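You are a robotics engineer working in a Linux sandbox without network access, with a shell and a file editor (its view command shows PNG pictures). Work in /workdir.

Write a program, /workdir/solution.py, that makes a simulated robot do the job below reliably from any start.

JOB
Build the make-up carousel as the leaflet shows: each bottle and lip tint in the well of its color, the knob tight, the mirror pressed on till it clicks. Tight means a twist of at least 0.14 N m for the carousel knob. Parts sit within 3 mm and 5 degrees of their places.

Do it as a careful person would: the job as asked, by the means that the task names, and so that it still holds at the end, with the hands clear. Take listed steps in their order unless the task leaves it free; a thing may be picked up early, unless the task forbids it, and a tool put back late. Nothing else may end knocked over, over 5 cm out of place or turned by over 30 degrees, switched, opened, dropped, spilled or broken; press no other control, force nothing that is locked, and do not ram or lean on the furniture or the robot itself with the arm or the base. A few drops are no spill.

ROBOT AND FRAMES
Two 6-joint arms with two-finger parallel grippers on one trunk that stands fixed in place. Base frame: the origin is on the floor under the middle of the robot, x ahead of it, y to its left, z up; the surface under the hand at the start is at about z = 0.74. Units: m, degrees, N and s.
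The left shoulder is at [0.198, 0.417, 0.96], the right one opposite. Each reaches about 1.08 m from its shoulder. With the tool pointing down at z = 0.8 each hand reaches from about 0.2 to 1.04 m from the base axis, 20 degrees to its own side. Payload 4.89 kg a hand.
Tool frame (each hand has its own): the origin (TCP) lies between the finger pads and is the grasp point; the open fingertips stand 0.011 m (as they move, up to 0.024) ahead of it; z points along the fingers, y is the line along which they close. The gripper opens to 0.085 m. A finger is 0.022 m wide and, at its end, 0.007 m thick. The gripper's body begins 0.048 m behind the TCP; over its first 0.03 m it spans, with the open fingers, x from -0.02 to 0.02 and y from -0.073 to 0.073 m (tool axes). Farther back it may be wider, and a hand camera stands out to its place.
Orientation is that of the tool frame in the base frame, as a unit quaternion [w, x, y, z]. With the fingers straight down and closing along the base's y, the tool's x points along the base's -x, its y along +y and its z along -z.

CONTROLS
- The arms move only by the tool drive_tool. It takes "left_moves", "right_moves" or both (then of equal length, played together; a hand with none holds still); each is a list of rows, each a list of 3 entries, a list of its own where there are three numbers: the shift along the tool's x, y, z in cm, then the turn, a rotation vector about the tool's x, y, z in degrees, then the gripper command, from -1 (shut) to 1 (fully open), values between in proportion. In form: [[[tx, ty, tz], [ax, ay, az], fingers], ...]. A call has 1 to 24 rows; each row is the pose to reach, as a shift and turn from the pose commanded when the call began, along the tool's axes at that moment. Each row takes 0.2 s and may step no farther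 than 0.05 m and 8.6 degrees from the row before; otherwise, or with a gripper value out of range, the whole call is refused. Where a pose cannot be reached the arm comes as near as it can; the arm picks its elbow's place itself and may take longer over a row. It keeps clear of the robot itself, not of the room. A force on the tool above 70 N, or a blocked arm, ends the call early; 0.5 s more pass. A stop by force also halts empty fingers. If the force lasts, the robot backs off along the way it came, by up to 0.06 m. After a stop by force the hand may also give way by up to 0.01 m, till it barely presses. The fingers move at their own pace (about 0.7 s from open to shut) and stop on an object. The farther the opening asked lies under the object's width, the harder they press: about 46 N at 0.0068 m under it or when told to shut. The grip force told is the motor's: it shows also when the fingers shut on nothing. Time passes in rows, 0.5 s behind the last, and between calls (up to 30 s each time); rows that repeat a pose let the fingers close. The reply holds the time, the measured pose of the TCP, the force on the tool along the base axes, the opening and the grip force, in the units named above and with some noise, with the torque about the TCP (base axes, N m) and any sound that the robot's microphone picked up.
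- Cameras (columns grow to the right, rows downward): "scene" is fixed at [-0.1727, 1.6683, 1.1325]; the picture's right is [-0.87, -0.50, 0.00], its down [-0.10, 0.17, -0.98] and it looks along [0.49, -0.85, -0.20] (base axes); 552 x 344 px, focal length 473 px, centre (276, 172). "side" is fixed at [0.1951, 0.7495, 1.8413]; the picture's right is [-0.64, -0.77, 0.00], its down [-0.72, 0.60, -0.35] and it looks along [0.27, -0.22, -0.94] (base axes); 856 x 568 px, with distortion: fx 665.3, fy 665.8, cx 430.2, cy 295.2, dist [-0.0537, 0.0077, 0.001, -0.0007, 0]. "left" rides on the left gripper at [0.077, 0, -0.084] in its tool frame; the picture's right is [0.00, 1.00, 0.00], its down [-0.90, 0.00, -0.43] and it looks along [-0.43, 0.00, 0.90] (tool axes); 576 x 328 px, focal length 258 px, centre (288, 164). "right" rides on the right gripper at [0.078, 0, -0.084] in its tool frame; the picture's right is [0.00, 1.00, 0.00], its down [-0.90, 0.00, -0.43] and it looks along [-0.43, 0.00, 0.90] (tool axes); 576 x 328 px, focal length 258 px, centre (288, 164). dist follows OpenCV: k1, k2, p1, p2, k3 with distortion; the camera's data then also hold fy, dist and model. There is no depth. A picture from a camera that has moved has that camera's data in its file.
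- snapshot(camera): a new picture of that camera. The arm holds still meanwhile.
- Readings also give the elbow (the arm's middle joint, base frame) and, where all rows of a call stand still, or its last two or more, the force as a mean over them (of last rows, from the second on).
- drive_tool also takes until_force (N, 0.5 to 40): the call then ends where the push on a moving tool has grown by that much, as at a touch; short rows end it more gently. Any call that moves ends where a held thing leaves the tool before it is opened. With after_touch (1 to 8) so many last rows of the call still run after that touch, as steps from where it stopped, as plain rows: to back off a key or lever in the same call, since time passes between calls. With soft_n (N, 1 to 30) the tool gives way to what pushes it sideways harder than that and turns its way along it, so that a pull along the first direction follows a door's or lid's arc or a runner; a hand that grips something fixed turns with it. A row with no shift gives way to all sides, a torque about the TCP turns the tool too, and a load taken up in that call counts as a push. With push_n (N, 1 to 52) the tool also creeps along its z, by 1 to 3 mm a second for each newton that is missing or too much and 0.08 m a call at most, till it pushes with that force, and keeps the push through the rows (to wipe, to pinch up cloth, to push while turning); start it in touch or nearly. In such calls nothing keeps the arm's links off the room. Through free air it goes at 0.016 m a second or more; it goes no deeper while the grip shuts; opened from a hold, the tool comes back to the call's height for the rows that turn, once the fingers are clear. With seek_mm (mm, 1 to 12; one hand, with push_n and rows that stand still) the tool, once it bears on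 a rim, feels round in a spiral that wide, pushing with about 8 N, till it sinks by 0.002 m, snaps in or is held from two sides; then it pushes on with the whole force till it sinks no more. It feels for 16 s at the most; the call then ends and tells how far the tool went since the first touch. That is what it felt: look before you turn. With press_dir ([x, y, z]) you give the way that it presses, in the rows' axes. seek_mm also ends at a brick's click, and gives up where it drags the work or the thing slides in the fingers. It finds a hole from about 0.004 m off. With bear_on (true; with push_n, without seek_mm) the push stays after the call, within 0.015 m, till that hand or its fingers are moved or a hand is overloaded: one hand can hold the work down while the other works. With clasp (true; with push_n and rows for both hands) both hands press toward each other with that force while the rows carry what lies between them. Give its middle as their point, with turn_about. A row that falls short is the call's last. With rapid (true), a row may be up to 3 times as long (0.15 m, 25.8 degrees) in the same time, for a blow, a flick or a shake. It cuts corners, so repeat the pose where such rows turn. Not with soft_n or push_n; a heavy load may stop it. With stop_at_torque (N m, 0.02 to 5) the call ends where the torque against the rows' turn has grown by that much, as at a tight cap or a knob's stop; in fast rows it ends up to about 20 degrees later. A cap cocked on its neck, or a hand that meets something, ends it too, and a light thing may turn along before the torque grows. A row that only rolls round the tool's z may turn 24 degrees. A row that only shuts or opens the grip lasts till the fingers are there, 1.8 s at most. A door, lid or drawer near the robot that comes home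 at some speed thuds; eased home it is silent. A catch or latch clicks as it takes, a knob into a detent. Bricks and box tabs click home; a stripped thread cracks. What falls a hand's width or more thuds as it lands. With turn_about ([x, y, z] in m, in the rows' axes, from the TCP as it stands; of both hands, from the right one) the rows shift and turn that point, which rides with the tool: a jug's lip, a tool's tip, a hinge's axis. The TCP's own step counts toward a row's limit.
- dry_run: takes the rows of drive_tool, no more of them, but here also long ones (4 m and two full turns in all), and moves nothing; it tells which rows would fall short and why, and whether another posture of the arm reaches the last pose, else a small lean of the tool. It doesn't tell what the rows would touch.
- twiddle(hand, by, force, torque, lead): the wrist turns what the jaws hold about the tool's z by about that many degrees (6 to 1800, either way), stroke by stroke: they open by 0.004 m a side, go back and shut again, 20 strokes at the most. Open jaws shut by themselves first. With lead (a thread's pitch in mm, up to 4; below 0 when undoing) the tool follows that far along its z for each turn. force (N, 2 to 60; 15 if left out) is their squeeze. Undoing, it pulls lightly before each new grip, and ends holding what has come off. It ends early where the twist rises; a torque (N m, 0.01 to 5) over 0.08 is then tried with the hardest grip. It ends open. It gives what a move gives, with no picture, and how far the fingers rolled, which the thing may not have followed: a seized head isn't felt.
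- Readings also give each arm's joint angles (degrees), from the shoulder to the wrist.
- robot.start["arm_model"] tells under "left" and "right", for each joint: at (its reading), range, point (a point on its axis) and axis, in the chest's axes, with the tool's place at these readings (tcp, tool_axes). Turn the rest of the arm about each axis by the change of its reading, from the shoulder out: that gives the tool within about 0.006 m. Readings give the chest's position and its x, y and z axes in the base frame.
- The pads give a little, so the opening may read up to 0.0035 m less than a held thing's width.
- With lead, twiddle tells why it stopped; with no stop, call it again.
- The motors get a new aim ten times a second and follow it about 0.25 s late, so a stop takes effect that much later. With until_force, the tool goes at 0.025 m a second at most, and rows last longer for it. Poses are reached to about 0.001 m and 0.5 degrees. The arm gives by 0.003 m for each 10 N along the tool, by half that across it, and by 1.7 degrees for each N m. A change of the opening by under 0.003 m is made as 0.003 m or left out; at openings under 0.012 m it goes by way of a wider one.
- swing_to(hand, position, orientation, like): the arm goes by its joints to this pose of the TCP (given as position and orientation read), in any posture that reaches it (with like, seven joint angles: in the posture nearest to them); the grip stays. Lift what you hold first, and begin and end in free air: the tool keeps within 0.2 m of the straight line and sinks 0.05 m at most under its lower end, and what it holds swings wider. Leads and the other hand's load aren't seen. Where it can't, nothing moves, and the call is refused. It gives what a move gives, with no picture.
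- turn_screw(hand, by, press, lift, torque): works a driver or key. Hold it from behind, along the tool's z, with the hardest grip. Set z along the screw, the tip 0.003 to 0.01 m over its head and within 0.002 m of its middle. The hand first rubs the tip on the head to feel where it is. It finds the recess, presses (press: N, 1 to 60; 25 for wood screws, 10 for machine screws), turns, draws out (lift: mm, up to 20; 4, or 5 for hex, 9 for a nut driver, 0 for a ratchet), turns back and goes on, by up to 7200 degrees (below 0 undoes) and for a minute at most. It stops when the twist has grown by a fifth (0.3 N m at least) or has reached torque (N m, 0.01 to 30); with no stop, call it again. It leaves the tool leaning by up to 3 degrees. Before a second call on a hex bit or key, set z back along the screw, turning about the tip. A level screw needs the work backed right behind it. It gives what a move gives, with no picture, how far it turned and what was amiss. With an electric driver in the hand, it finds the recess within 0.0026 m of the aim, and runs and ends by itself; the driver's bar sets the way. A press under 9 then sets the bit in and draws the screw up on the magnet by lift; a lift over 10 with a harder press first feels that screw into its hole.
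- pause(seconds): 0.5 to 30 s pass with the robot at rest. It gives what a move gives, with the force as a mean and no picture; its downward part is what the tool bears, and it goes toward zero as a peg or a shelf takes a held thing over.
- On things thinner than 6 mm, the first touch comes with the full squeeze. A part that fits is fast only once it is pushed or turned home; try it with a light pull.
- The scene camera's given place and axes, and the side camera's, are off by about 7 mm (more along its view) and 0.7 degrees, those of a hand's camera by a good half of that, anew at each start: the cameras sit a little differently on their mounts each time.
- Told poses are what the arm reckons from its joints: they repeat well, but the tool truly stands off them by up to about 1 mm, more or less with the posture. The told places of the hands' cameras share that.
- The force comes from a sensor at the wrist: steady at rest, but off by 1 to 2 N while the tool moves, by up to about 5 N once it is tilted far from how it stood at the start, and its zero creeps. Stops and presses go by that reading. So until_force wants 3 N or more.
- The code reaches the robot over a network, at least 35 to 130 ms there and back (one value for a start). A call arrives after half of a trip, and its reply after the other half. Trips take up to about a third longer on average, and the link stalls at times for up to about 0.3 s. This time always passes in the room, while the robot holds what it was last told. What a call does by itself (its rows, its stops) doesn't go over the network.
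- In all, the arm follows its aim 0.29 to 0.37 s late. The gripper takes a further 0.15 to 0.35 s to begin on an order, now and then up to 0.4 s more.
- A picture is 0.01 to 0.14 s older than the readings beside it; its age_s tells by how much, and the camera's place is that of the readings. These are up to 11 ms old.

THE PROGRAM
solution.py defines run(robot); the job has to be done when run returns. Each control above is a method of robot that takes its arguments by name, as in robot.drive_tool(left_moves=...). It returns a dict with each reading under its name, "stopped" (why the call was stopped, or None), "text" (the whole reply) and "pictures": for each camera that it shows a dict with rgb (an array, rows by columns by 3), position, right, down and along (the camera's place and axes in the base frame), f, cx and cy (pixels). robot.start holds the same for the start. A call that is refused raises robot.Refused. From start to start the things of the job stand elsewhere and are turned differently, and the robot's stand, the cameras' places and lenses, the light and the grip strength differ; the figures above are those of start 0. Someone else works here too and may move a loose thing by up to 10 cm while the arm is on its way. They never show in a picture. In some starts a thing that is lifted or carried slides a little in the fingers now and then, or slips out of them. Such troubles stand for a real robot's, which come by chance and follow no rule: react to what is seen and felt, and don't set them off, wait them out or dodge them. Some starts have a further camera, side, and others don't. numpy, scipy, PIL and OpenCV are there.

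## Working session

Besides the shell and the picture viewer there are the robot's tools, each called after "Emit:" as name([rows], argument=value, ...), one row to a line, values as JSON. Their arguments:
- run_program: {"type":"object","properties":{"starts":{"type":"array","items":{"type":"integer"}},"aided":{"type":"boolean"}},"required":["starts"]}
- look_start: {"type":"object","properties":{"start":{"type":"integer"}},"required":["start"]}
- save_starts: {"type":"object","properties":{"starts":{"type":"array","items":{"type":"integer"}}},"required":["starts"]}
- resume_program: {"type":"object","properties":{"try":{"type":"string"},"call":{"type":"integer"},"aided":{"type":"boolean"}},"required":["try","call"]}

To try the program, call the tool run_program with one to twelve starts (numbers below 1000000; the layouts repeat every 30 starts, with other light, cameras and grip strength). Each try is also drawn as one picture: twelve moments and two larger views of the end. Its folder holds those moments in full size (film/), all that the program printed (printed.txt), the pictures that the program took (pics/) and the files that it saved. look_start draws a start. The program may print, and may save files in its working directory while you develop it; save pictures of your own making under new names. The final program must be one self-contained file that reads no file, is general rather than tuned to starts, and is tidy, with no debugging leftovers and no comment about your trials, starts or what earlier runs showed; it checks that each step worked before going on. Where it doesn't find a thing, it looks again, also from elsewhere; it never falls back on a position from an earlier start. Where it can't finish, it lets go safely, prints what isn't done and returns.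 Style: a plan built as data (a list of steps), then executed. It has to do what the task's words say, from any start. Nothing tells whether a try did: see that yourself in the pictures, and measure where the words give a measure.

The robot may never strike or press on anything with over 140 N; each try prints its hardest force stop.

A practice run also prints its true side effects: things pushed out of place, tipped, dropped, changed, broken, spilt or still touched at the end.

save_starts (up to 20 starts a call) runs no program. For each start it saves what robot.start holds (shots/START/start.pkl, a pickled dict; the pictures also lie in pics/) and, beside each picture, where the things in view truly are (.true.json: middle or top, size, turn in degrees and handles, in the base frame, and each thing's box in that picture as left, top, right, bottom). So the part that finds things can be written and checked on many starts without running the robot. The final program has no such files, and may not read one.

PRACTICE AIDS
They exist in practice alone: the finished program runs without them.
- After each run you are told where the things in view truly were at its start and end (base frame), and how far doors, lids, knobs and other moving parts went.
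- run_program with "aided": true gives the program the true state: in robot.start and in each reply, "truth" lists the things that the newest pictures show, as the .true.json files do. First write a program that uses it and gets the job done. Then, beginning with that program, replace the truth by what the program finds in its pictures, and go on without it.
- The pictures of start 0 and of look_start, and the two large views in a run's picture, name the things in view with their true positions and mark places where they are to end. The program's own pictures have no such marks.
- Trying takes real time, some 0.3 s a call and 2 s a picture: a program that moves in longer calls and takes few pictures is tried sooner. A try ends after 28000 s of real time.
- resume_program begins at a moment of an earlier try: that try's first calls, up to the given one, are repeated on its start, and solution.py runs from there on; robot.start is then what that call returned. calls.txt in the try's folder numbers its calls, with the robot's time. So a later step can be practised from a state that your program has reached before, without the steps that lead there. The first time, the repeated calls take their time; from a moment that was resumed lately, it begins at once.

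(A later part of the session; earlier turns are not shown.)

```bash
cd /workdir; cat src/g_hand.py src/i_grasp.py
```

```text
# ---------------------------------------------------------------------------
# Moving a hand
# ---------------------------------------------------------------------------

ROW_SHIFT, ROW_TURN, ROW_ROLL, MAX_ROWS = 0.04, 8.0, 23.5, 22
ROLL_LIMIT = 165.0
TRANSIT_HEIGHT = 0.076
SEATED = 1.5 * MM
# Steps aside for a second look: how far, and how much higher.
SIDE_STEPS = [(0.04, 0.0), (0.04, 0.025), (0.025, 0.0), (0.05, 0.05), (0.09, 0.025), (0.14, 0.025)]


class Setback(Exception):
    """An attempt that went wrong; the step may be tried again."""


class Failure(Exception):
    """A step that cannot be done."""


def straight(start, goal, step=ROW_SHIFT):
    distance, angle = start.gap(goal)
    count = max(1, int(np.ceil(max(distance / step, angle / ROW_TURN))))
    return [start.blend(goal, (k + 1) / count) for k in range(count)]


def through(poses, step=ROW_SHIFT):
    """Rows along straight lines from the first pose through all the others."""
    return [row for a, b in itertools.pairwise(poses) if max(a.gap(b)) > 1e-6
            for row in straight(a, b, step)] or [poses[-1]]


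class Hand:
    def __init__(self, robot, side, scene):
        self.robot, self.side, self.scene = robot, side, scene
        self.arm = Kinematics(robot.start, side)
        self.partner = None
        self.asked = FULL_OPENING
        self.load, self.grip = None, None
        self.clicks, self.shunned = 0, []
        self.read(robot.start)
        self.camera = Camera(robot.start["pictures"][side], self.pose)
        outward = -self.arm.sense
        self.rest = Pose(self.arm.base + toward(42 * outward) * 0.44 + UP * 0.15, tool_axes(55 * outward))

    def read(self, reply):
        w, x, y, z = reply[f"{self.side}_orientation"]
        self.pose = Pose(reply[f"{self.side}_position"], Rotation.from_quat([x, y, z, w]).as_matrix())
        self.opening = reply[f"{self.side}_width"]
        self.roll_left = ROLL_LIMIT + self.arm.sense * -reply[f"{self.side}_joint angles"][-1]
        self.force = np.array(reply[f"{self.side}_contact_force"])
        self.twist = reply[f"{self.side}_ft_torque"][2]
        self.clicks += "click" in reply["text"]
        if self.load:
            self.load.pose = self.pose @ self.grip
        return reply

    @property
    def is_empty(self):
        return self.opening < 1.5 * MM

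    def rows(self, path):
        jaws = float(np.clip(2 * self.asked / FULL_OPENING - 1, -1, 1))
        rows, last = [], np.zeros(3)
        for step in (self.pose.inverse @ pose for pose in path):
            rotation = turn_of(step.R)
            last = min(rotation, rotation - 360 * unit(rotation), key=lambda each: np.linalg.norm(each - last))
            rows.append([(step.p * 100).tolist(), last.tolist(), jaws])
        return {f"{self.side}_moves": rows}

    def play(self, rows, **options):
        try:
            reply = self.read(self.robot.drive_tool(**self.rows(rows), **options))
        except self.robot.Refused as refusal:
            raise Setback(f"a move was refused: {refusal}") from refusal
        if self.load and self.is_empty:
            raise Setback(f"the {self.load.kind} has slipped out of the fingers")
        return reply

    def drive(self, path, **options):
        """Plays the poses as rows and returns the last reply, which tells of any stop."""
        for first in range(0, len(path), MAX_ROWS):
            rows = path[first:first + MAX_ROWS]
            rows = straight(self.pose, rows[0], 0.048)[:-1] + rows
            reply = self.play(rows, **options)
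            if reply["stopped"]:
                break
        return reply

    def follow(self, path):
        """Plays a path through free air."""
        reply = self.drive(path + path[-1:])
        distance, angle = self.pose.gap(path[-1])
        if reply["stopped"] or distance > 0.006 or angle > 2.5:
            raise Setback(f"the {self.side} arm fell short: {reply['stopped'] or 'out of reach'}")

    def move(self, *goals, step=ROW_SHIFT):
        self.follow(through([self.pose, *goals], step))

    def lower(self, goal, force, step=5 * MM):
        """Goes down to the goal until something pushes back, and tells how far above it the hand is."""
        self.drive(straight(self.pose, goal, step), until_force=force)
        return self.pose.p[2] - goal.p[2]

    def press_down(self, goal):
        """Pushes a tight part down to the goal or as far as it will go, and eases off again."""
        start = self.force[2]
        for _ in range(14):
            before = self.pose.p[2]
            self.drive(straight(self.pose, self.pose.raised(-np.clip(before - goal.p[2], 3 * MM, 0.05)), 5 * MM))
            stalled = before - self.pose.p[2] < 0.7 * MM
            if (stalled and self.pose.p[2] - goal.p[2] < SEATED) or self.force[2] - start > 50:
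                break
        self.lower(self.pose.raised(-0.012), 6.0, 2 * MM)

    def jaws(self, opening):
        self.asked = opening
        return self.drive([self.pose])

    def roll(self, degrees, step, **options):
        """Turns the tool about its own axis, clockwise as seen from behind it, as far as one call goes."""
        count = max(1, int(np.ceil(abs(degrees) / step)))
        turns = (degrees * np.arange(1, count + 1) / count)[:MAX_ROWS]
        return self.play([self.pose @ Pose(R=turn(z=each)) for each in turns], **options)

    def regrip(self, opening):
        """Takes a new hold of a knob with the wrist rolled back, and tells the twist felt with open fingers."""
        held, back = self.pose, self.roll_left - 2 * ROLL_LIMIT
        self.jaws(opening)
        self.roll(back, ROW_ROLL)
        self.drive([held @ Pose(R=turn(z=back))] * 2)
        idle = self.twist
        self.jaws(0.0)
        return idle

    def look(self):
        picture = self.robot.snapshot(camera=self.side)["pictures"][self.side]
        return View(picture["rgb"], self.camera, self.pose, self.opening, self.load, self.grip)

    def look_from_both_sides(self, subject):
        """Pictures of a thing from the left and the right of where the hand is, as far as there is room."""
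        home, solids, views = self.pose, self.solids(), []
        obstacles = self.scene.obstacles([self.load], home.p)
        around = [other.placed for other in self.scene.besides(subject, self.load)]
        needed, way_back = min(0.008, clearance(solids, home, obstacles) - MM), []
        for side in (-90, 90):
            for shift, rise in SIDE_STEPS:
                way = [home.raised(rise), home.raised(rise).moved(toward(heading_of(home.R) + side) * shift)]
                sight = Sight(self.camera, way[1], self.opening, self.load, self.grip)
                if (self.can_take(way[1]) and outline(sight, subject, around, 6.0).share > 0.25
                        and all(clearance(solids, pose, obstacles) >= needed for pose in through(way, 0.01))):
                    self.move(*way_back, *way)
                    views.append(self.look())
                    way_back = way[:1] if rise else []
                    break
        if way_back:
            self.move(*way_back)
        return views

    def solids(self):
        """The gripper and its load in the tool frame."""
        load = [(self.grip, self.load.shape.pieces)] if self.load else []
        return Solids((Pose(), gripper_pieces(self.opening)), *load)

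    def can_take(self, pose):
        """Whether the arm reaches the pose and keeps off the table, the leaflet and the other arm."""
        solution = self.arm.solve(pose)
        if solution is None:
            return False
        joints = solution[1][3:]
        if joints[:, 2].min() < self.scene.level + 0.08:
            return False
        if np.linalg.norm(self.scene.leaflet[::7, None] - joints, axis=2).min(initial=1.0) < 0.085:
            return False
        resting = np.vstack([self.partner.rest.p, self.partner.rest.p + UP * self.arm.TOOL])
        return np.linalg.norm(np.vstack([joints, pose.p])[:, None] - resting, axis=2).min() > 0.24

    def swing(self, start, goal):
        """Rows that swing the wrist round the arm's base and roll the tool within its range."""
        ends = []
        for pose in (start, goal):
            wrist = self.arm.wrist_centre(pose) - self.arm.base
            radius, swing, heading = np.hypot(wrist[0], wrist[1]), bearing_of(wrist), heading_of(pose.R)
            middle = swing - self.arm.sense * np.degrees(np.arcsin(min(1, self.arm.OFFSET / radius)))
            ends.append([radius, swing, middle + wrap(heading - middle), pose.p[2]])
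        ends = np.array(ends)
        tilts = [Pose(R=turn(z=-end[2]) @ pose.R) for end, pose in zip(ends, (start, goal))]
        poses = []
        for share in np.linspace(0, 1, 81):
            radius, swing, heading, height = ends[0] + (ends[1] - ends[0]) * share
            axes = turn(z=heading) @ tilts[0].blend(tilts[1], share).R
            point = self.arm.base + toward(swing) * radius + self.arm.TOOL * axes[:, 2]
            poses.append(Pose([point[0], point[1], height], axes))
        rows = [start]
        for pose, after in itertools.pairwise(poses):
            distance, angle = rows[-1].gap(after)
            if distance > ROW_SHIFT or angle > ROW_TURN:
                rows.append(pose)
        return rows[1:] + [goal]

    def within_reach(self, pose):
        """The pose, drawn in toward the base as far as the arm needs."""
        inward = -toward(bearing_of(self.arm.wrist_centre(pose) - self.arm.base))
        for pull in np.arange(0.0, 0.2, 0.01):
            if self.arm.solve(pose.moved(inward * pull)):
                return pose.moved(inward * pull)
        return pose

    def route(self, goal):
        """The lowest free way to the goal: up, across and down. None if there is none."""
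        margin = 0.024 if self.load else 0.012
        solids, obstacles, ends = self.solids(), self.scene.obstacles([self.load]), (self.pose, goal)
        room = [clearance(solids, end, obstacles, margin + MM) - MM for end in ends]
        floor = self.scene.level + (TRANSIT_HEIGHT if flat_distance(self.pose.p, goal.p) > 0.03 else 0.003)

        def is_free(pose):
            needed = min(margin, *(free + 0.3 * pose.gap(end)[0] for free, end in zip(room, ends)))
            return (self.can_take(pose) and solids.lowest(pose) > floor
                    and clearance(solids, pose, obstacles, margin) >= needed - 1e-6)

        for height in min(self.pose.p[2], goal.p[2]) + np.arange(0.0, 0.42, 0.02):
            a, b = (self.within_reach(end.raised(max(0.0, height - end.p[2]))) for end in ends)
            across = self.swing(a, b)
            fine = through([a, *across], 0.02)
            if all(map(is_free, [a, b] + fine[len(fine) // 2:] + fine[:len(fine) // 2])) and all(
                    clearance(solids, pose, obstacles) >= min(free, 0.004)
                    for leg, free in zip(([self.pose, a], [b, goal]), room) for pose in through(leg, 0.015)):
                return through([self.pose, a, *across, goal])
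        return None

    def reaches(self, path):
        """Asks the robot whether its own body is in the way."""
        picks = np.unique(np.linspace(0, len(path) - 1, 16).round().astype(int))
        try:
            reply = self.robot.dry_run(**self.rows([path[i] for i in picks]))
        except self.robot.Refused:
            return True
        return "fall short" not in reply["text"]

    def travel(self, goal, then=()):
        """Goes to the goal if there is a way, and one on from there through the further poses."""
        if goal is not self.rest:
            self.partner.park()
        path = self.route(goal)
        if path is None or not self.reaches(path + through([goal, *then])):
            return False
        self.follow(path)
        return True

    def park(self):
        if self.pose.gap(self.rest)[0] > 0.02 and not self.travel(self.rest):
            raise Setback(f"no way to park the {self.side} arm")

    def view(self, target, distance, heading, lean, spread=90):
        """A picture of the target, taken as nearly as can be from the direction asked, or None."""
        solids, obstacles = self.solids(), self.scene.obstacles([self.load], target)
        options = sorted(itertools.product(range(-spread, spread + 1, 15), range(-30, 46, 5)),
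                         key=lambda option: 0.3 * abs(option[0]) + abs(option[1] - lean))
        poses = (Pose(target, tool_axes(heading + side, tilt)) @ Pose(-(CAMERA_ON_TOOL @ (UP * (distance + back))))
                 for side, tilt in options for back in (0.0, 0.02, 0.06))
        free = (pose for pose in poses if self.can_take(pose) and clearance(solids, pose, obstacles) > 0.015
                and solids.lowest(pose) > self.scene.level + TRANSIT_HEIGHT)
        for pose in itertools.islice(free, 0, 70, 7):
            if self.travel(pose):
                return self.look()
        return None


# ---------------------------------------------------------------------------
# Choosing how to take a part so that it can also be put in its place
# ---------------------------------------------------------------------------

ALL_ROUND = range(0, 360, 15)
HOVER = 0.06
LEAST_ROOM = 1.2 * MM


@dataclass(frozen=True)
class Hold:
    """Where the pads may press on a part: the line of contact in its frame and its width there (mm)."""
    width: float
    start: tuple
    end: tuple
    headings: tuple = ALL_ROUND


def band(width, low, high, headings=ALL_ROUND):
    return Hold(width, (0, 0, low), (0, 0, high), headings)


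HOLDS = {
    "bearing": [band(47.6, 0, 8.6)],
    "large tier": [band(25.2, 14, 33.6)],
    "divider": [band(4, 18, 50, (0, 180)), band(56, 15, 45, (90, 270))],
    "spacer": [band(25.4, 14, 45.9)],
    "small tier": [band(25.6, 14, 37.7)],
    "washer": [band(25.6, 0, 1.5)],
    "knob": [band(29.8, 0, 15.7)],
    "mirror": [Hold(2 * MIRROR_RADIUS, (0, -2.5, MIRROR_CENTRE), (0, 2.5, MIRROR_CENTRE), (90, 270)),
               band(21.4, 0, 12.2, (90, 270))],
    **{f"{colour} bottle": [band(15.7, 35, 61.3)] for colour in BOTTLES},
    **{f"{colour} tint": [band(18, 30, 65.4)] for colour in TINTS},
}


@dataclass(frozen=True, eq=False)
class Grasp:
    """A way to hold a part: the tool's pose in the part's frame, and the gap beside each open finger."""
    hold: Hold
    tool: Pose
    gap: float
    cost: float

    @property
    def width(self):
        return self.hold.width * MM

    @property
    def opening(self):
        return self.width + 2 * self.gap

    def turned(self, heading):
        return replace(self, tool=Pose(R=turn(z=heading)) @ self.tool)


@functools.cache
def grasps_of(hold):
    """The grasps of a hold at heading zero; the less of the pads bears, the more one costs."""
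    line = np.linspace(hold.start, hold.end, 40) * MM
    length, tip = math.dist(hold.start, hold.end), tip_reach(hold.width * MM)
    wanted = min(length, 17.0)
    anchors = np.linspace(hold.start, hold.end, int(length / 3.5) + 2) * MM
    back = Pose(R=turn(z=-hold.headings[0]))
    grasps = []
    slants = [(lean, bite) for lean in np.arange(-135, 136, 7.5)
              for bite in ((0, 1.2, 2.5) if length < 6 else (0,) if abs(lean) < 55 else (0, 5))]
    for (lean, bite), aside, anchor in itertools.product(slants, (0, -4.5, 4.5, -8.5, 8.5), anchors):
        tool = Pose(anchor, tool_axes(hold.headings[0], lean)) @ Pose([-aside * MM, 0, bite * MM - tip])
        on_pad = tool.inverse @ line
        margin = np.minimum(11 * MM - np.abs(on_pad[:, 0]), tip - on_pad[:, 2])
        contact = length * np.clip(margin / (2 * MM), 0, 1).mean()
        if contact > 0.45 * wanted:
            cost = 25 * max(0.0, 1 - contact / wanted) + 0.05 * contact + 0.25 * abs(aside)
            grasps += [Grasp(hold, back @ tool, 6 * MM, cost), Grasp(hold, back @ tool, 3 * MM, cost + 6)]
    return grasps


def lean_cost(grasp, part):
    """For each heading of the grasp, what the tool's lean costs with the part in this pose."""
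    up, along = part.R[2], grasp.tool.axis
    headings = np.radians(grasp.hold.headings)
    down = -(up[0] * np.cos(headings) + up[1] * np.sin(headings)) * along[0] - up[2] * along[2]
    lean = np.degrees(np.arccos(np.clip(down, -1, 1)))
    return np.where(lean < 76, 0.06 * lean + 0.002 * lean ** 2, np.inf)


@functools.cache
def gripper_solids(opening):
    return Solids((Pose(), gripper_pieces(opening)))


def both_ways_up(thing):
    over = thing.pose.turned(thing.pose.R @ turn(x=180) @ thing.pose.R.T, thing.middle)
    return [thing.pose, over][:1 + thing.shape.flips]


@dataclass
class Landing:
    """A pose in which a part may be let go, the height of the way down to it, and what it costs:
    as it is, and turned about the part's axis."""
    pose: Pose
    rise: float
    cost: float = 0.0
    spin_cost: float = 0.0


@dataclass
class Transfer:
    """How a part that stands at source gets to its goal."""
    hand: Hand
    grasp: Grasp
    source: Pose
    goal: Pose
    cost: float


class Planner:
    """Plans for one hand and one thing, as if the things in without were gone."""

    def __init__(self, hand, thing, without=()):
        self.hand, self.thing, self.scene = hand, thing, hand.scene
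        self.obstacles = self.scene.obstacles([thing, *without])
        self.strays = [other for other in self.scene.loose() if other not in (thing, *without) and other.kind != "foot"]

    def arm_cost(self, tool, width, rise, sunk):
        ends = tool, tool.raised(rise)
        if any(distance < 0.03 and angle < 20 for distance, angle in map(tool.gap, self.hand.shunned)):
            return np.inf
        if not (self.scene.is_above_ground(gripper_solids(width), tool.raised(sunk))
                and all(map(self.hand.can_take, ends))):
            return np.inf
        return 20 * max(map(self.hand.arm.strain, ends)) ** 2 + abs(self.hand.arm.solve(tool)[0][5]) / 90

    def room_cost(self, tool, grasp, rise):
        solids = gripper_solids(grasp.opening)
        hull = tool @ solids.corners
        low, high = hull.min(0) - 0.01, hull.max(0) + 0.01 + UP * rise
        near = self.obstacles[((self.obstacles > low) & (self.obstacles < high)).all(1)]
        room = clearance(gripper_solids(grasp.width), tool, near, 0.01)
        for height in np.arange(0, min(rise, near[:, 2].max(initial=0.0) - low[2]), 0.008):
            if room >= LEAST_ROOM:
                room = min(room, clearance(solids, tool.raised(height), near, 0.01))
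        return 20 * (1 - room / 0.01) ** 2 if room >= LEAST_ROOM else np.inf

    def ways_down(self, grasp, part, rise, limit):
        """For each heading, the cost of coming straight down to the grasp; infinite above the limit."""
        costs = lean_cost(grasp, part)
        sunk = -self.scene.height_over_ground(part @ self.thing.shape.cloud)
        for index, heading in enumerate(grasp.hold.headings):
            tool = part @ grasp.turned(heading).tool
            if costs[index] < limit:
                costs[index] += self.arm_cost(tool, grasp.width, rise, sunk if sunk > -2 * MM else 0.0)
            costs[index] += self.room_cost(tool, grasp, rise) if costs[index] < limit else np.inf
        return costs

    def fits_over(self, grasp, part):
        """Whether the open gripper keeps off the part itself as it goes straight up from it."""
        tool = part @ grasp.turned(grasp.hold.headings[0]).tool
        return all(clearance(gripper_solids(grasp.opening), tool.raised(height),
                             part @ self.thing.shape.cloud, 0.003) > 2 * MM for height in (0.0, 0.01, 0.02))

    def is_clear(self, landing):
        """Whether no loose part stands where this one is to come down."""
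        solids = Solids((Pose(), self.thing.shape.pieces))
        return all(clearance(solids, landing.pose.raised(height), other.pose @ other.shape.cloud) > 2 * MM
                   for other in self.strays for height in np.arange(0, 0.05, 0.004)
                   if flat_distance(other.middle, landing.pose.p) < other.shape.extent + self.thing.shape.extent)

    def transfer(self, landings, suits=None, thing_pose=None):
        """The best way to take the thing and let it go at one of the landings, or None."""
        sources = both_ways_up(Thing(self.thing.kind, thing_pose or self.thing.pose))
        choices = [(grasp.cost + lean_cost(grasp, source).min(), landing.cost + lean_cost(grasp, landing.pose).min(),
                    grasp, source, landing)
                   for landing in filter(self.is_clear, landings) for source in sources
                   for hold in HOLDS[self.thing.kind] for grasp in filter(suits, grasps_of(hold))]
        best, found = Transfer(None, None, None, None, 1000.0), 0
        for taking, leaving, grasp, source, landing in sorted(choices, key=lambda choice: choice[0] + choice[1]):
            if taking + leaving > best.cost - 1.5 or found > 12:
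                break
            if not self.fits_over(grasp, landing.pose):
                continue
            starts = grasp.cost + self.ways_down(grasp, source, HOVER, best.cost - grasp.cost - leaving)
            ends = landing.cost + self.ways_down(grasp, landing.pose, landing.rise,
                                                 best.cost - starts.min() - landing.cost)
            costs = starts[:, None] + ends + np.where(np.eye(len(ends)), 0.0, landing.spin_cost)
            found += costs.min() < np.inf
            if costs.min() < best.cost:
                first, last = (grasp.hold.headings[i] for i in np.unravel_index(costs.argmin(), costs.shape))
                best = Transfer(self.hand, grasp.turned(first), source,
                                landing.pose @ Pose(R=turn(z=last - first)), costs.min())
        return best if best.grasp else None

    def rests(self):
        """Poses in which the thing can be left on the tray, each with the landings that lead to it."""
        shape = self.thing.shape
        stance = shape.stances()[-1 if self.thing.kind == "divider" else 0]
        squat = stance.tilt < 1 and shape.height < 2.2 * shape.radius
        for spot in self.scene.free_spots(self.thing, self.hand.arm.base, 4):
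            for yaw in range(0, 360, 45) if stance.tilt > 1 else [0]:
                rest = Pose(spot, turn(z=yaw)) @ stance
                tipped = [rest.turned(turn(*toward(way) * 25), spot) for way in range(0, 360, 90) if squat]
                yield rest, [Landing(rest, HOVER, spin_cost=0.0 if stance.tilt < 1 else np.inf)] + [
                    Landing(pose.raised(-self.scene.height_over_ground(pose @ shape.cloud)), HOVER, 25.0)
                    for pose in tipped]
```

```bash
cd /workdir; cat src/h_search.py src/j_look.py
```

```text
# ---------------------------------------------------------------------------
# Finding the tray and the parts in pictures
# ---------------------------------------------------------------------------

SEARCH_PITCH = 3 * MM
TRAY_BORDER = 5.5 * MM
FOUND, SURE = 0.48, 0.68


def painted(views, points, paint):
    """The mean over the views of a paint at these points, and how many views show each."""
    total, count = np.zeros((2, *points.shape[:-1]))
    for view in views:
        pixels = view.project(points)
        shown = view.contains(pixels) & (sample(view.uncovered(), pixels) > 0.99)
        total += shown * sample(view.paint(paint), pixels)
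        count += shown
    return total / np.maximum(count, 1), count


def largest_patch(mask, least):
    labels, count = ndimage.label(ndimage.binary_opening(mask, iterations=3))
    sizes = np.bincount(labels.ravel())[1:]
    return labels == sizes.argmax() + 1 if count and sizes.max() > least else None


def find_tray(views, level):
    """The tray's frame (y away from the robot) and half sizes, and whether all of it was seen."""
    pitch = 0.003
    grid = level_grid(Pose([0.7, 0.0, level], turn(z=20)), (0.8, 1.2), pitch)
    purple, seen = painted(views, grid, "tray")
    region = largest_patch(purple > 0.45, 0.01 / pitch ** 2)
    if region is None:
        return None
    centre, size, angle = cv2.minAreaRect(grid[region][:, :2].astype(np.float32))
    if size[0] < size[1]:
        size, angle = size[::-1], angle + 90
    if toward(angle + 90)[:2] @ centre < 0:
        angle += 180
    tray, half = Pose([*centre, level], turn(z=angle)), np.array(size) / 2 + TRAY_BORDER
    around = (np.abs((tray.inverse @ grid)[..., :2]) < half + 0.02).all(-1)
    return tray, half, (seen[around] > 0).mean() > 0.95


def find_leaflet(scene, views):
    """The ends of the leaflet's lower edge; if it isn't seen, all the room behind the tray."""
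    pitch, (half_length, half_depth) = 0.003, scene.tray_half
    behind = scene.tray @ Pose([0.0, half_depth + 0.14, -TRAY_THICKNESS])
    grid = level_grid(behind, (half_length + 0.1, 0.13), pitch)
    white = ndimage.binary_closing(painted(views, grid, "steel")[0] > 0.55, iterations=3)
    region = largest_patch(white, 0.008 / pitch ** 2)
    if region is not None:
        hull = cv2.convexHull((behind.inverse @ grid[region])[:, :2].astype(np.float32))
        corners = np.pad(cv2.approxPolyDP(hull, 0.008, True)[:, 0], ((0, 0), (0, 1)))
        left, right = max(zip(corners, np.roll(corners, -1, 0)), key=lambda side: side[1][0] - side[0][0])
        if right[0] - left[0] > 0.3:
            return behind @ np.array([left + 0.02 * unit(left - right), right + 0.02 * unit(right - left)])
    return behind @ np.array([[-half_length, -0.12, 0.0], [half_length, -0.12, 0.0]])


@functools.cache
def probes(kind):
    """Points just inside the part, which have their piece's paint, and just outside, which don't."""
    shape, groups = SHAPES[kind], {}
    for piece in shape.pieces:
        if piece.paint:
            skin = piece.pose.inverse @ surface_points([piece], 5 * MM)
            inside = piece.pose @ (skin * np.maximum(1 - 2 * MM / piece.half, 0.0))
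            outside = piece.pose @ (skin * (1 + 5 * MM / piece.half))
            outside = outside[Solids((Pose(), shape.pieces)).distance(outside) > 3 * MM]
            groups.setdefault((piece.paint, 1.0), []).extend(inside)
            groups.setdefault((piece.paint, -0.5), []).extend(outside)
    chance = np.random.default_rng(0)
    return {key: chance.permutation(points)[:40] for key, points in groups.items() if points}


class PaintVolume:
    """How strongly the views agree on a paint at each place over the table."""

    def __init__(self, scene, views, known, region=None):
        centre, half = region or (scene.tray.p, scene.tray_half + (0.14, 0.12))
        self.scene, self.views = scene, views
        self.grid = level_grid(Pose(centre, scene.tray.R), half, SEARCH_PITCH)
        self.grid[..., 2] = scene.ground(self.grid)
        self.masks = [view.uncovered(known) for view in views]
        self.layers = {}
        table = sum(painted(views, self.grid, paint)[0] for paint in ("tray", "wood")) > 0.6
        self.on_table = ndimage.binary_fill_holes(
            ndimage.distance_transform_edt(~ndimage.binary_opening(table, iterations=3)) < 9)
        if len(scene.leaflet):
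            self.on_table &= KDTree(scene.leaflet[:, :2]).query(self.grid[..., :2])[0] > 0.012

    def layer(self, paint, index):
        if (paint, index) not in self.layers:
            points = (self.grid + UP * index * SEARCH_PITCH).astype(np.float32)
            total, count = np.zeros((2, *points.shape[:2]), np.float32)
            for view, mask in zip(self.views, self.masks):
                pixels = view.project(points).astype(np.float32)
                shown = cv2.remap(mask, pixels, None, cv2.INTER_NEAREST)
                total += shown * cv2.remap(view.paint(paint), pixels, None, cv2.INTER_LINEAR)
                count += shown
            self.layers[paint, index] = np.pad((total / (count + 0.3)) ** 1.3, 40)
        return self.layers[paint, index]

    def match(self, kind, stance):
        """For each place of the grid, how well the part in that stance explains the paints."""
        rows, columns = self.grid.shape[:2]
        merits = {paint: np.zeros((rows, columns), np.float32) for paint, _ in probes(kind)}
        for (paint, sign), points in probes(kind).items():
            cells = np.round((stance @ points) / SEARCH_PITCH).astype(int)
            cells = cells[(cells[:, 2] >= 0) & (cells[:, 2] < 26)] + (40, 40, 0)
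            for x, y, z in cells:
                merits[paint] += self.layer(paint, z)[y:y + rows, x:x + columns] * np.float32(sign / len(cells))
        floors = [np.maximum(merit, 0) + (0.01 if paint in BOTTLES + TINTS else 0.1) for paint, merit in merits.items()]
        return np.prod(floors, 0) ** (1 / len(floors)) * self.on_table

    def seeds(self, kind, stance, count):
        """The likeliest places of the part in one stance, each with its poses for all turns."""
        shape = SHAPES[kind]
        period = shape.symmetry if stance.tilt < 1 else 180 if shape.flips and stance.tilt > 89 else 360
        stances = [Pose(R=turn(z=yaw)) @ stance for yaw in np.arange(0, max(period, 1), 10)]
        merits = np.array([self.match(kind, each) for each in stances])
        best = merits.max(0)
        peaks = np.argwhere((best == ndimage.maximum_filter(best, 7)) & (best > max(0.12, 0.4 * best.max())))
        for y, x in sorted(peaks, key=lambda peak: -best[tuple(peak)])[:count]:
            top, left = max(0, y - 4), max(0, x - 4)
            near = merits[:, top:y + 5, left:x + 5]
            spots = [np.unravel_index(each.argmax(), each.shape) for each in near]
            order = np.argsort(-near.max((1, 2)))[:36 if shape.shiny else 4]
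            yield [Pose(self.grid[top + spots[k][0], left + spots[k][1]], self.scene.tray.R) @ stances[k]
                   for k in order]


def agreement(thing, views, others, shifts=np.zeros((1, 3))):
    """How well the pictures bear out the thing's edges and paints, from 0 to 1, for each shift."""
    around = [other.placed for other in others if other is not thing]
    solids = Solids(thing.placed)
    supports, paints, spills = [], {}, [np.zeros((len(shifts), 1))]
    for view in views:
        edges = outline(view, thing, around, 3.0 if len(shifts) == 1 else 4.5)
        if len(edges.points) < 8 or edges.share < 0.25:
            continue
        moves = (view.project(thing.middle + shifts) - view.project(thing.middle))[:, None]
        supports.append(view.edge_support(edges.pixels + moves, edges.normals))
        inner = view.pixels_around(thing, 12)
        pixels = np.vstack([inner, edges.pixels + 2.5 * edges.normals, edges.pixels - 2.5 * edges.normals])
        depth, index = solids.cast(view.camera.p, view.rays(pixels))
        shown = depth < in_the_way(view, thing, around).cast(view.camera.p, view.rays(pixels), MM)[0]
        hit, count = np.isfinite(depth)[len(inner):], len(edges.pixels)
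        spilt = ~hit & np.roll(hit, count)
        names = np.array([piece.paint for piece in solids.pieces])[index]
        for name in set(names[shown]) - {""}:
            paints.setdefault(name, []).append(sample(view.paint(name), pixels[shown & (names == name)] + moves))
            beside = pixels[len(inner):][spilt & (np.roll(names[len(inner):], count) == name)]
            spills.append(sample(view.paint(name), beside + moves))
    if not paints:
        return np.zeros(len(shifts))
    paints = [np.hstack(values) for values in paints.values()]
    colour = np.average([values.mean(1) for values in paints], 0, [values.shape[1] ** 0.5 for values in paints])
    colour = np.minimum(colour / 0.7, 1.0) * (1 - 0.6 * np.hstack(spills).mean(1))
    return np.hstack(supports).mean(1) ** 0.7 * colour ** 0.5


def by_score(thing):
    return thing.score


def shift_grid(reach, pitch, heights):
    ticks = np.arange(-reach, reach + pitch / 2, pitch)
    return np.stack(np.meshgrid(ticks, ticks, heights), -1).reshape(-1, 3) * MM


def shifted(thing, views, others, shifts):
    scores = agreement(thing, views, others, shifts)
    return Thing(thing.kind, thing.pose.moved(shifts[scores.argmax()]), scores.max())


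def fitted(thing, views, others):
    thing = Thing(thing.kind, thing.pose)
    fit([thing], [resting_tie(thing, views)], views, others, reaches=(2.5, 2, 2, 1.5))
    thing.score = agreement(thing, views, others)[0]
    return thing


def best_of(kind, poses, views, others):
    """The thing that fits the views best, starting from about these poses."""
    deep = len(views) > 2
    coarse = shift_grid(7.5, 1.5, np.arange(-8, 9, 4) if deep else [0])
    fine = shift_grid(4.5, 0.75, np.arange(-6, 7, 1.5) if deep else [0])
    trials = sorted((shifted(Thing(kind, pose), views, others, coarse) for pose in poses), key=by_score)[-3:]
    if trials[-1].score < 0.25:
        return trials[-1]
    best = max((fitted(thing, views, others) for thing in trials), key=by_score)
    for _ in range(2):
        other = shifted(best, views, others, fine)
        if best.pose.gap(other.pose)[0] < 0.8 * MM:
            break
        best = max(best, fitted(other, views, others), key=by_score)
    return best


def best_spin(thing, views, others, spins):
    """The thing as the views show it to be turned about its axis, if it is a tier."""
    trials = [Thing(thing.kind, thing.pose @ Pose(R=turn(z=spin)))
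              for spin in (spins if thing.shape.symmetry == 360 else [0])]
    for trial in trials:
        trial.score = agreement(trial, views, others)[0]
    return max(trials, key=by_score)


def level_edge_support(thing, view):
    """How well the view bears out those edges of the thing that tell its height."""
    edges = outline(view, thing, step=2.0 if thing.shape.extent < 0.05 else 6.0)
    weights = ((view.project(edges.points - UP * MM) - edges.pixels) * edges.normals).sum(1) ** 2
    return weights @ view.edge_support(edges.pixels, edges.normals) / (weights.sum() + 1e-9)


def overlap(a, b):
    """Whether two things take up much of the same room."""
    small, large = sorted((a, b), key=lambda thing: thing.shape.extent)
    if np.linalg.norm(a.middle - b.middle) > a.shape.extent + b.shape.extent:
        return False
    return (Solids(large.placed).distance(small.pose @ small.shape.cloud[::3]) < 1.5 * MM).mean() > 0.25


def resting_tie(thing, views):
    """A resting part's freedom in a fit: several views may also tell its height and a lean."""
    if thing.pose.tilt < 2:
        upright = Pose(thing.pose.p, turn_onto(thing.pose.axis, UP) @ thing.pose.R)
        return Tie(upright, (6, 6, 3 if len(views) > 2 else 0.7), (0.05, 0.05, 10), Pose(thing.middle))
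    if len(views) > 2:
        return Tie(thing.pose, (6, 6, 3), (5, 5, 10), Pose(thing.middle))
    return Tie(thing.pose, (6, 6, 0.7), (0.3, 0.3, 10), Pose(thing.middle))


def search(scene, views, kinds, known, region=None, least=FOUND):
    """The things of these kinds that the views show beside the known ones, and their stands."""
    volume, found = PaintVolume(scene, views, known, region), []
    candidates = {kind: [] for kind in kinds}
    for kind, things in candidates.items():
        forms = [f"{kind} on {STANDS[kind][0]}", kind] if kind in STANDS else [kind]
        for form, stance in [(form, stance) for form in forms for stance in SHAPES[form].stances()]:
            for poses in volume.seeds(form, stance, kinds.count(kind) + 3):
                if sum(thing.score > SURE for thing in things) >= kinds.count(kind):
                    break
                if not any(overlap(Thing(form, poses[0]), other) for other in known):
                    things.append(best_of(form, poses, views, known))
    wanted = list(kinds)
    ranked = sorted(((kind, thing) for kind, things in candidates.items() for thing in things),
                    key=lambda pair: -pair[1].score - 0.05 * (pair[0] != pair[1].kind))
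    for kind, thing in ranked:
        if kind in wanted and thing.score > 0.7 * least and not any(overlap(thing, other) for other in found):
            wanted.remove(kind)
            found.append(thing)
    for index, thing in enumerate(found if len(found) > 1 else []):
        found[index] = best_of(thing.kind, [thing.pose], views, known + found[:index] + found[index + 1:])
    return [part for thing in found if thing.score > least for part in off_stand(thing)]


def off_stand(thing):
    kind, _, stand = thing.kind.partition(" on ")
    if not stand:
        return [thing]
    return [Thing(kind, thing.pose @ Pose(UP * STANDS[kind][1]), thing.score), Thing(stand, thing.pose)]


# ---------------------------------------------------------------------------
# Looking over the table
# ---------------------------------------------------------------------------

LARGE_PARTS = ["foot", "large tier", "small tier"]
FIXTURES = ["cup"] * 4 + ["peg"]
GONE, SEEN = 0.2, 0.4
NEAR_SPINS, ALL_SPINS = range(-12, 13, 2), range(0, 360, 3)
SLIDES = np.arange(-3, 26, 0.5) * MM

# Places ahead of the robot at which to look for the tray.
TABLE_LOOKS = [(0.55, 0.45), (0.55, 0.0), (0.5, 0.8), (0.55, -0.3), (0.85, 0.3)]
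# Looks at the tray: where, in shares of its half sizes, from how far, and the tool's lean.
TRAY_LOOKS = ([(x, -0.12, 0.35, -20) for x in (0.82, 0.27, -0.27, -0.82)]
              + [(x, -0.38, 0.33, 0) for x in (-0.55, 0.0, 0.55, 1.0)])
BORDER_LOOKS = ([(x, 0.8, 0.3, -20) for x in (1.1, 0.55, 0.0, -0.55, -1.1)]
                + [(x, -1.0, 0.3, -25) for x in (-1.1, -0.55, 0.0, 0.55, 1.1)])
# Looks at one place: the change of heading, the tool's lean and the distance.
CALIBRATION_LOOKS = [(0, -20, 0.32), (0, 25, 0.19), (70, 15, 0.2), (0, -20, 0.19), (-70, 15, 0.2), (-100, -10, 0.24)]
CLOSE_LOOKS = [(65, 10, 0.19), (0, -20, 0.19), (-65, 10, 0.19)]
AREA_LOOKS = [(70, -5, 0.3), (0, -20, 0.3), (-70, -5, 0.3)]


class Lookout:
    """Keeps the scene true to what the hands' cameras show."""

    def __init__(self, scene, hands):
        self.scene, self.hands = scene, hands
        self.last_seen = {}
        self.doubts = collections.Counter()

    def looks_at(self, hand, target, looks):
        outward = bearing_of(target - hand.arm.base)
        views = [hand.view(target, distance, outward + side, lean) for side, lean, distance in looks]
        return [view for view in views if view]

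    def looks_over_tray(self, hand, looks):
        tray, half = self.scene.tray, self.scene.tray_half
        views = [hand.view(tray @ np.array([x * half[0], y * half[1], 0.0]), distance, bearing_of(tray.R[:, 1]), lean)
                 for x, y, distance, lean in looks]
        return [view for view in views if view]

    def lay_out(self, views):
        """Puts the tray and the leaflet into the scene and tells whether the whole tray was seen."""
        found = find_tray(views, self.scene.level)
        if found:
            self.scene.set_tray(*found[:2])
            self.scene.set_leaflet(*find_leaflet(self.scene, views))
        return bool(found) and found[2]

    def survey(self):
        scene, hand, wide = self.scene, self.hands[0], []
        for x, y in TABLE_LOOKS:
            wide += filter(None, [hand.view(np.array([x, y, scene.level]), 0.56, 0, -20)])
            if len(wide) > 1 and self.lay_out(wide):
                break
            if len(wide) == 2 and scene.tray_half.any():
                wide += self.looks_over_tray(hand, [(0.5, 0, 0.56, -20), (-0.5, 0, 0.56, -20)])
                if self.lay_out(wide):
                    break
        if not scene.tray_half.any():
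            raise Setback("the tray is nowhere to be seen")
        views = self.looks_over_tray(hand, TRAY_LOOKS)
        scene.things = search(scene, views, LARGE_PARTS, [], least=0.2)
        if not scene.things:
            raise Setback("neither the foot nor a tier is on the tray")
        self.fit_mount(scene.things, views, search=8)
        views += self.calibration_views(hand)
        self.fit_mount(scene.things, views, search=14)
        self.lay_out(wide + views)
        for kinds in (["divider"] * 4, None, FIXTURES):
            scene.things += search(scene, views, kinds or scene.missing(), scene.things)
        self.fit_mount([thing for thing in scene.loose() if not thing.shape.shiny], views)
        hand.camera.calibrated = True
        if scene.missing():
            self.sweep(hand, BORDER_LOOKS, views)

    def calibration_views(self, hand):
        large = [thing for thing in self.scene.things if thing.kind in LARGE_PARTS]
        target = min(large, key=lambda thing: abs(flat_distance(thing.pose.p, hand.arm.base) - 0.6))
        return self.looks_at(hand, target.pose.p + UP * 0.012, CALIBRATION_LOOKS)

    def fit_mount(self, things, views, search=0):
        """Fits the things and the way the camera sits on the hand together."""
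        ties = [Tie(thing.pose, (8, 8, 1), (0.1, 0.1, 8)) for thing in things]
        fit(things, ties, views, self.scene.besides(*things), search, mount_tie=Tie(Pose(), [4] * 3, [0.5] * 3))

    def calibrate(self, hand):
        if not hand.camera.calibrated:
            views = self.calibration_views(hand)
            poses = [(thing, thing.pose) for thing in self.scene.things]
            self.fit_mount([thing for thing in self.scene.things if thing.kind in LARGE_PARTS], views, search=14)
            self.fit_mount([thing for thing in self.scene.things if thing.kind in KIT and not thing.shape.shiny], views)
            for thing, pose in poses:
                thing.pose = pose
            hand.camera.calibrated = True

    def sweep(self, hand, looks, earlier=()):
        views = [*earlier, *self.looks_over_tray(hand, looks)]
        self.audit(views)
        self.scene.things += search(self.scene, views, self.scene.missing(), self.scene.things)

    def nearest_hand(self, point):
        """The hand that sees best there; one with a calibrated camera if it is near enough."""
        return min(self.hands, key=lambda hand: max(flat_distance(point, hand.arm.base), 0.6)
                   + 0.45 * (not hand.camera.calibrated))

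    def lose(self, thing, place=None):
        self.scene.things.remove(thing)
        self.last_seen[thing.kind] = thing.middle if place is None else place

    def audit(self, views, spared=None):
        """Strikes off the loose parts that the views show to be gone, and tells which."""
        gone = []
        for thing in self.scene.loose():
            if thing is not spared and thing.kind != "foot" and self.doubts[thing.kind] < 2:
                others = self.scene.besides(thing)
                showing = [view for view in views
                           if outline(view, thing, [other.placed for other in others], 6.0).share > 0.6]
                if showing and shifted(thing, showing, others, shift_grid(3, 1.5, [0])).score < GONE:
                    self.doubts[thing.kind] += 1
                    self.lose(thing)
                    gone.append(thing)
        return gone

    def look_around(self, place):
        """Brings all that lies round a place up to date."""
        place = np.append(place[:2], self.scene.level)
        hand = self.nearest_hand(place)
        self.calibrate(hand)
        views = self.looks_at(hand, place, AREA_LOOKS)
        self.audit(views)
        self.scene.things += search(self.scene, views, self.scene.missing(), self.scene.things, (place, (0.16, 0.16)))

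    def find(self, kind):
        """Looks for lost parts where they were last seen, and for this kind also over the tray and all round it."""
        scene = self.scene
        while self.last_seen:
            lost, place = self.last_seen.popitem()
            if lost in scene.missing():
                self.look_around(place)
        for looks in (TRAY_LOOKS, BORDER_LOOKS):
            if not scene.loose(kind):
                self.sweep(self.hands[0], looks)
        if not scene.loose(kind):
            raise Setback(f"the {kind} is nowhere to be seen")

    def inspect(self, hand, thing):
        """Finds out from close by just how a thing lies."""
        views = self.looks_at(hand, thing.middle, CLOSE_LOOKS)
        others = self.scene.besides(thing)
        best = best_of(thing.kind, [thing.pose], views, others)
        if best.score < SURE:
            rivals = search(self.scene, views, [thing.kind], others, (thing.middle, (0.03, 0.03)), SEEN)
            best = max([best, *rivals[:1]], key=by_score)
        self.accept(thing, best)

    def confirm(self, thing, views):
        """Corrects a resting thing's place by fresh views."""
        self.accept(thing, best_of(thing.kind, [thing.pose], views, self.scene.besides(thing)))

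    def accept(self, thing, seen):
        if seen.score < SEEN:
            self.lose(thing)
            raise Setback(f"the {thing.kind} is no longer where it was")
        thing.pose, thing.score = seen.pose, seen.score

    def shows_seated(self, hand, thing):
        """Whether pictures show a part where it was put: one from here, or else some from close by."""
        for looks in (None, CLOSE_LOOKS):
            views = self.looks_at(hand, thing.middle, looks) if looks else [hand.look()]
            seen = best_of(thing.kind, [thing.pose], views, self.scene.besides(thing))
            print("seated", thing.kind, round(seen.score, 2), mm(seen.pose.p - thing.pose.p), mm(seen.pose.p - self.scene.one("foot").pose.p)[2])
            if seen.score > SEEN and thing.pose.gap(seen.pose)[0] < 3 * MM:
                return True
        return False

    def follow_host(self, host, views, load):
        """Corrects the place of a part of the carousel, and with it that of the others."""
        others = self.scene.besides(host, load)
        seen = best_spin(host, views[-2:], others, NEAR_SPINS)
        if seen.score < SURE:
            seen = best_spin(seen, views[-1:], others, ALL_SPINS)
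        upright = Pose(seen.pose.p, turn_onto(seen.pose.axis, UP) @ seen.pose.R)
        fit([seen], [Tie(upright, (2, 2, 0.5), (0.05, 0.05, 10))], views, others, search=6)
        seen.score = agreement(seen, views, others)[0]
        if seen.score > SEEN:
            self.scene.relocate(host, seen.pose)
        return seen.score

    def follow_load(self, hand, view):
        """Corrects the load's place in the fingers: as they have centred it, or as it has slid or swung."""
        load, others = hand.load, self.scene.besides(hand.load)
        pads = Pose(hand.pose.p, turn(z=heading_of(hand.pose.R)))
        firm, loose = ((0.1, 1, 0.5), (0.1, 0.1, 2)), ((1, 1, 3), (1, 5, 2))
        held = best_spin(load, [view], others, NEAR_SPINS).pose
        slid = max((held.raised(-drop) for drop in SLIDES),
                   key=lambda pose: level_edge_support(Thing(load.kind, pose), view))
        trials = []
        for pose, freedom, doubt in ((held, firm, 1.0), (slid, firm, 1.1), (held, loose, 1.25), (slid, loose, 1.35)):
            seen = Thing(load.kind, pose)
            fit([seen], [Tie(pose, *freedom, pads)], [view], others, search=3 if freedom is firm else 10)
            seen.score = agreement(seen, [view], others)[0]
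            trials.append((seen.score * level_edge_support(seen, view) ** 0.5 / doubt, seen))
        seen = max(trials, key=lambda trial: trial[0])[1]
        hand.grip, load.pose = hand.pose.inverse @ seen.pose, seen.pose
        return seen.score
```

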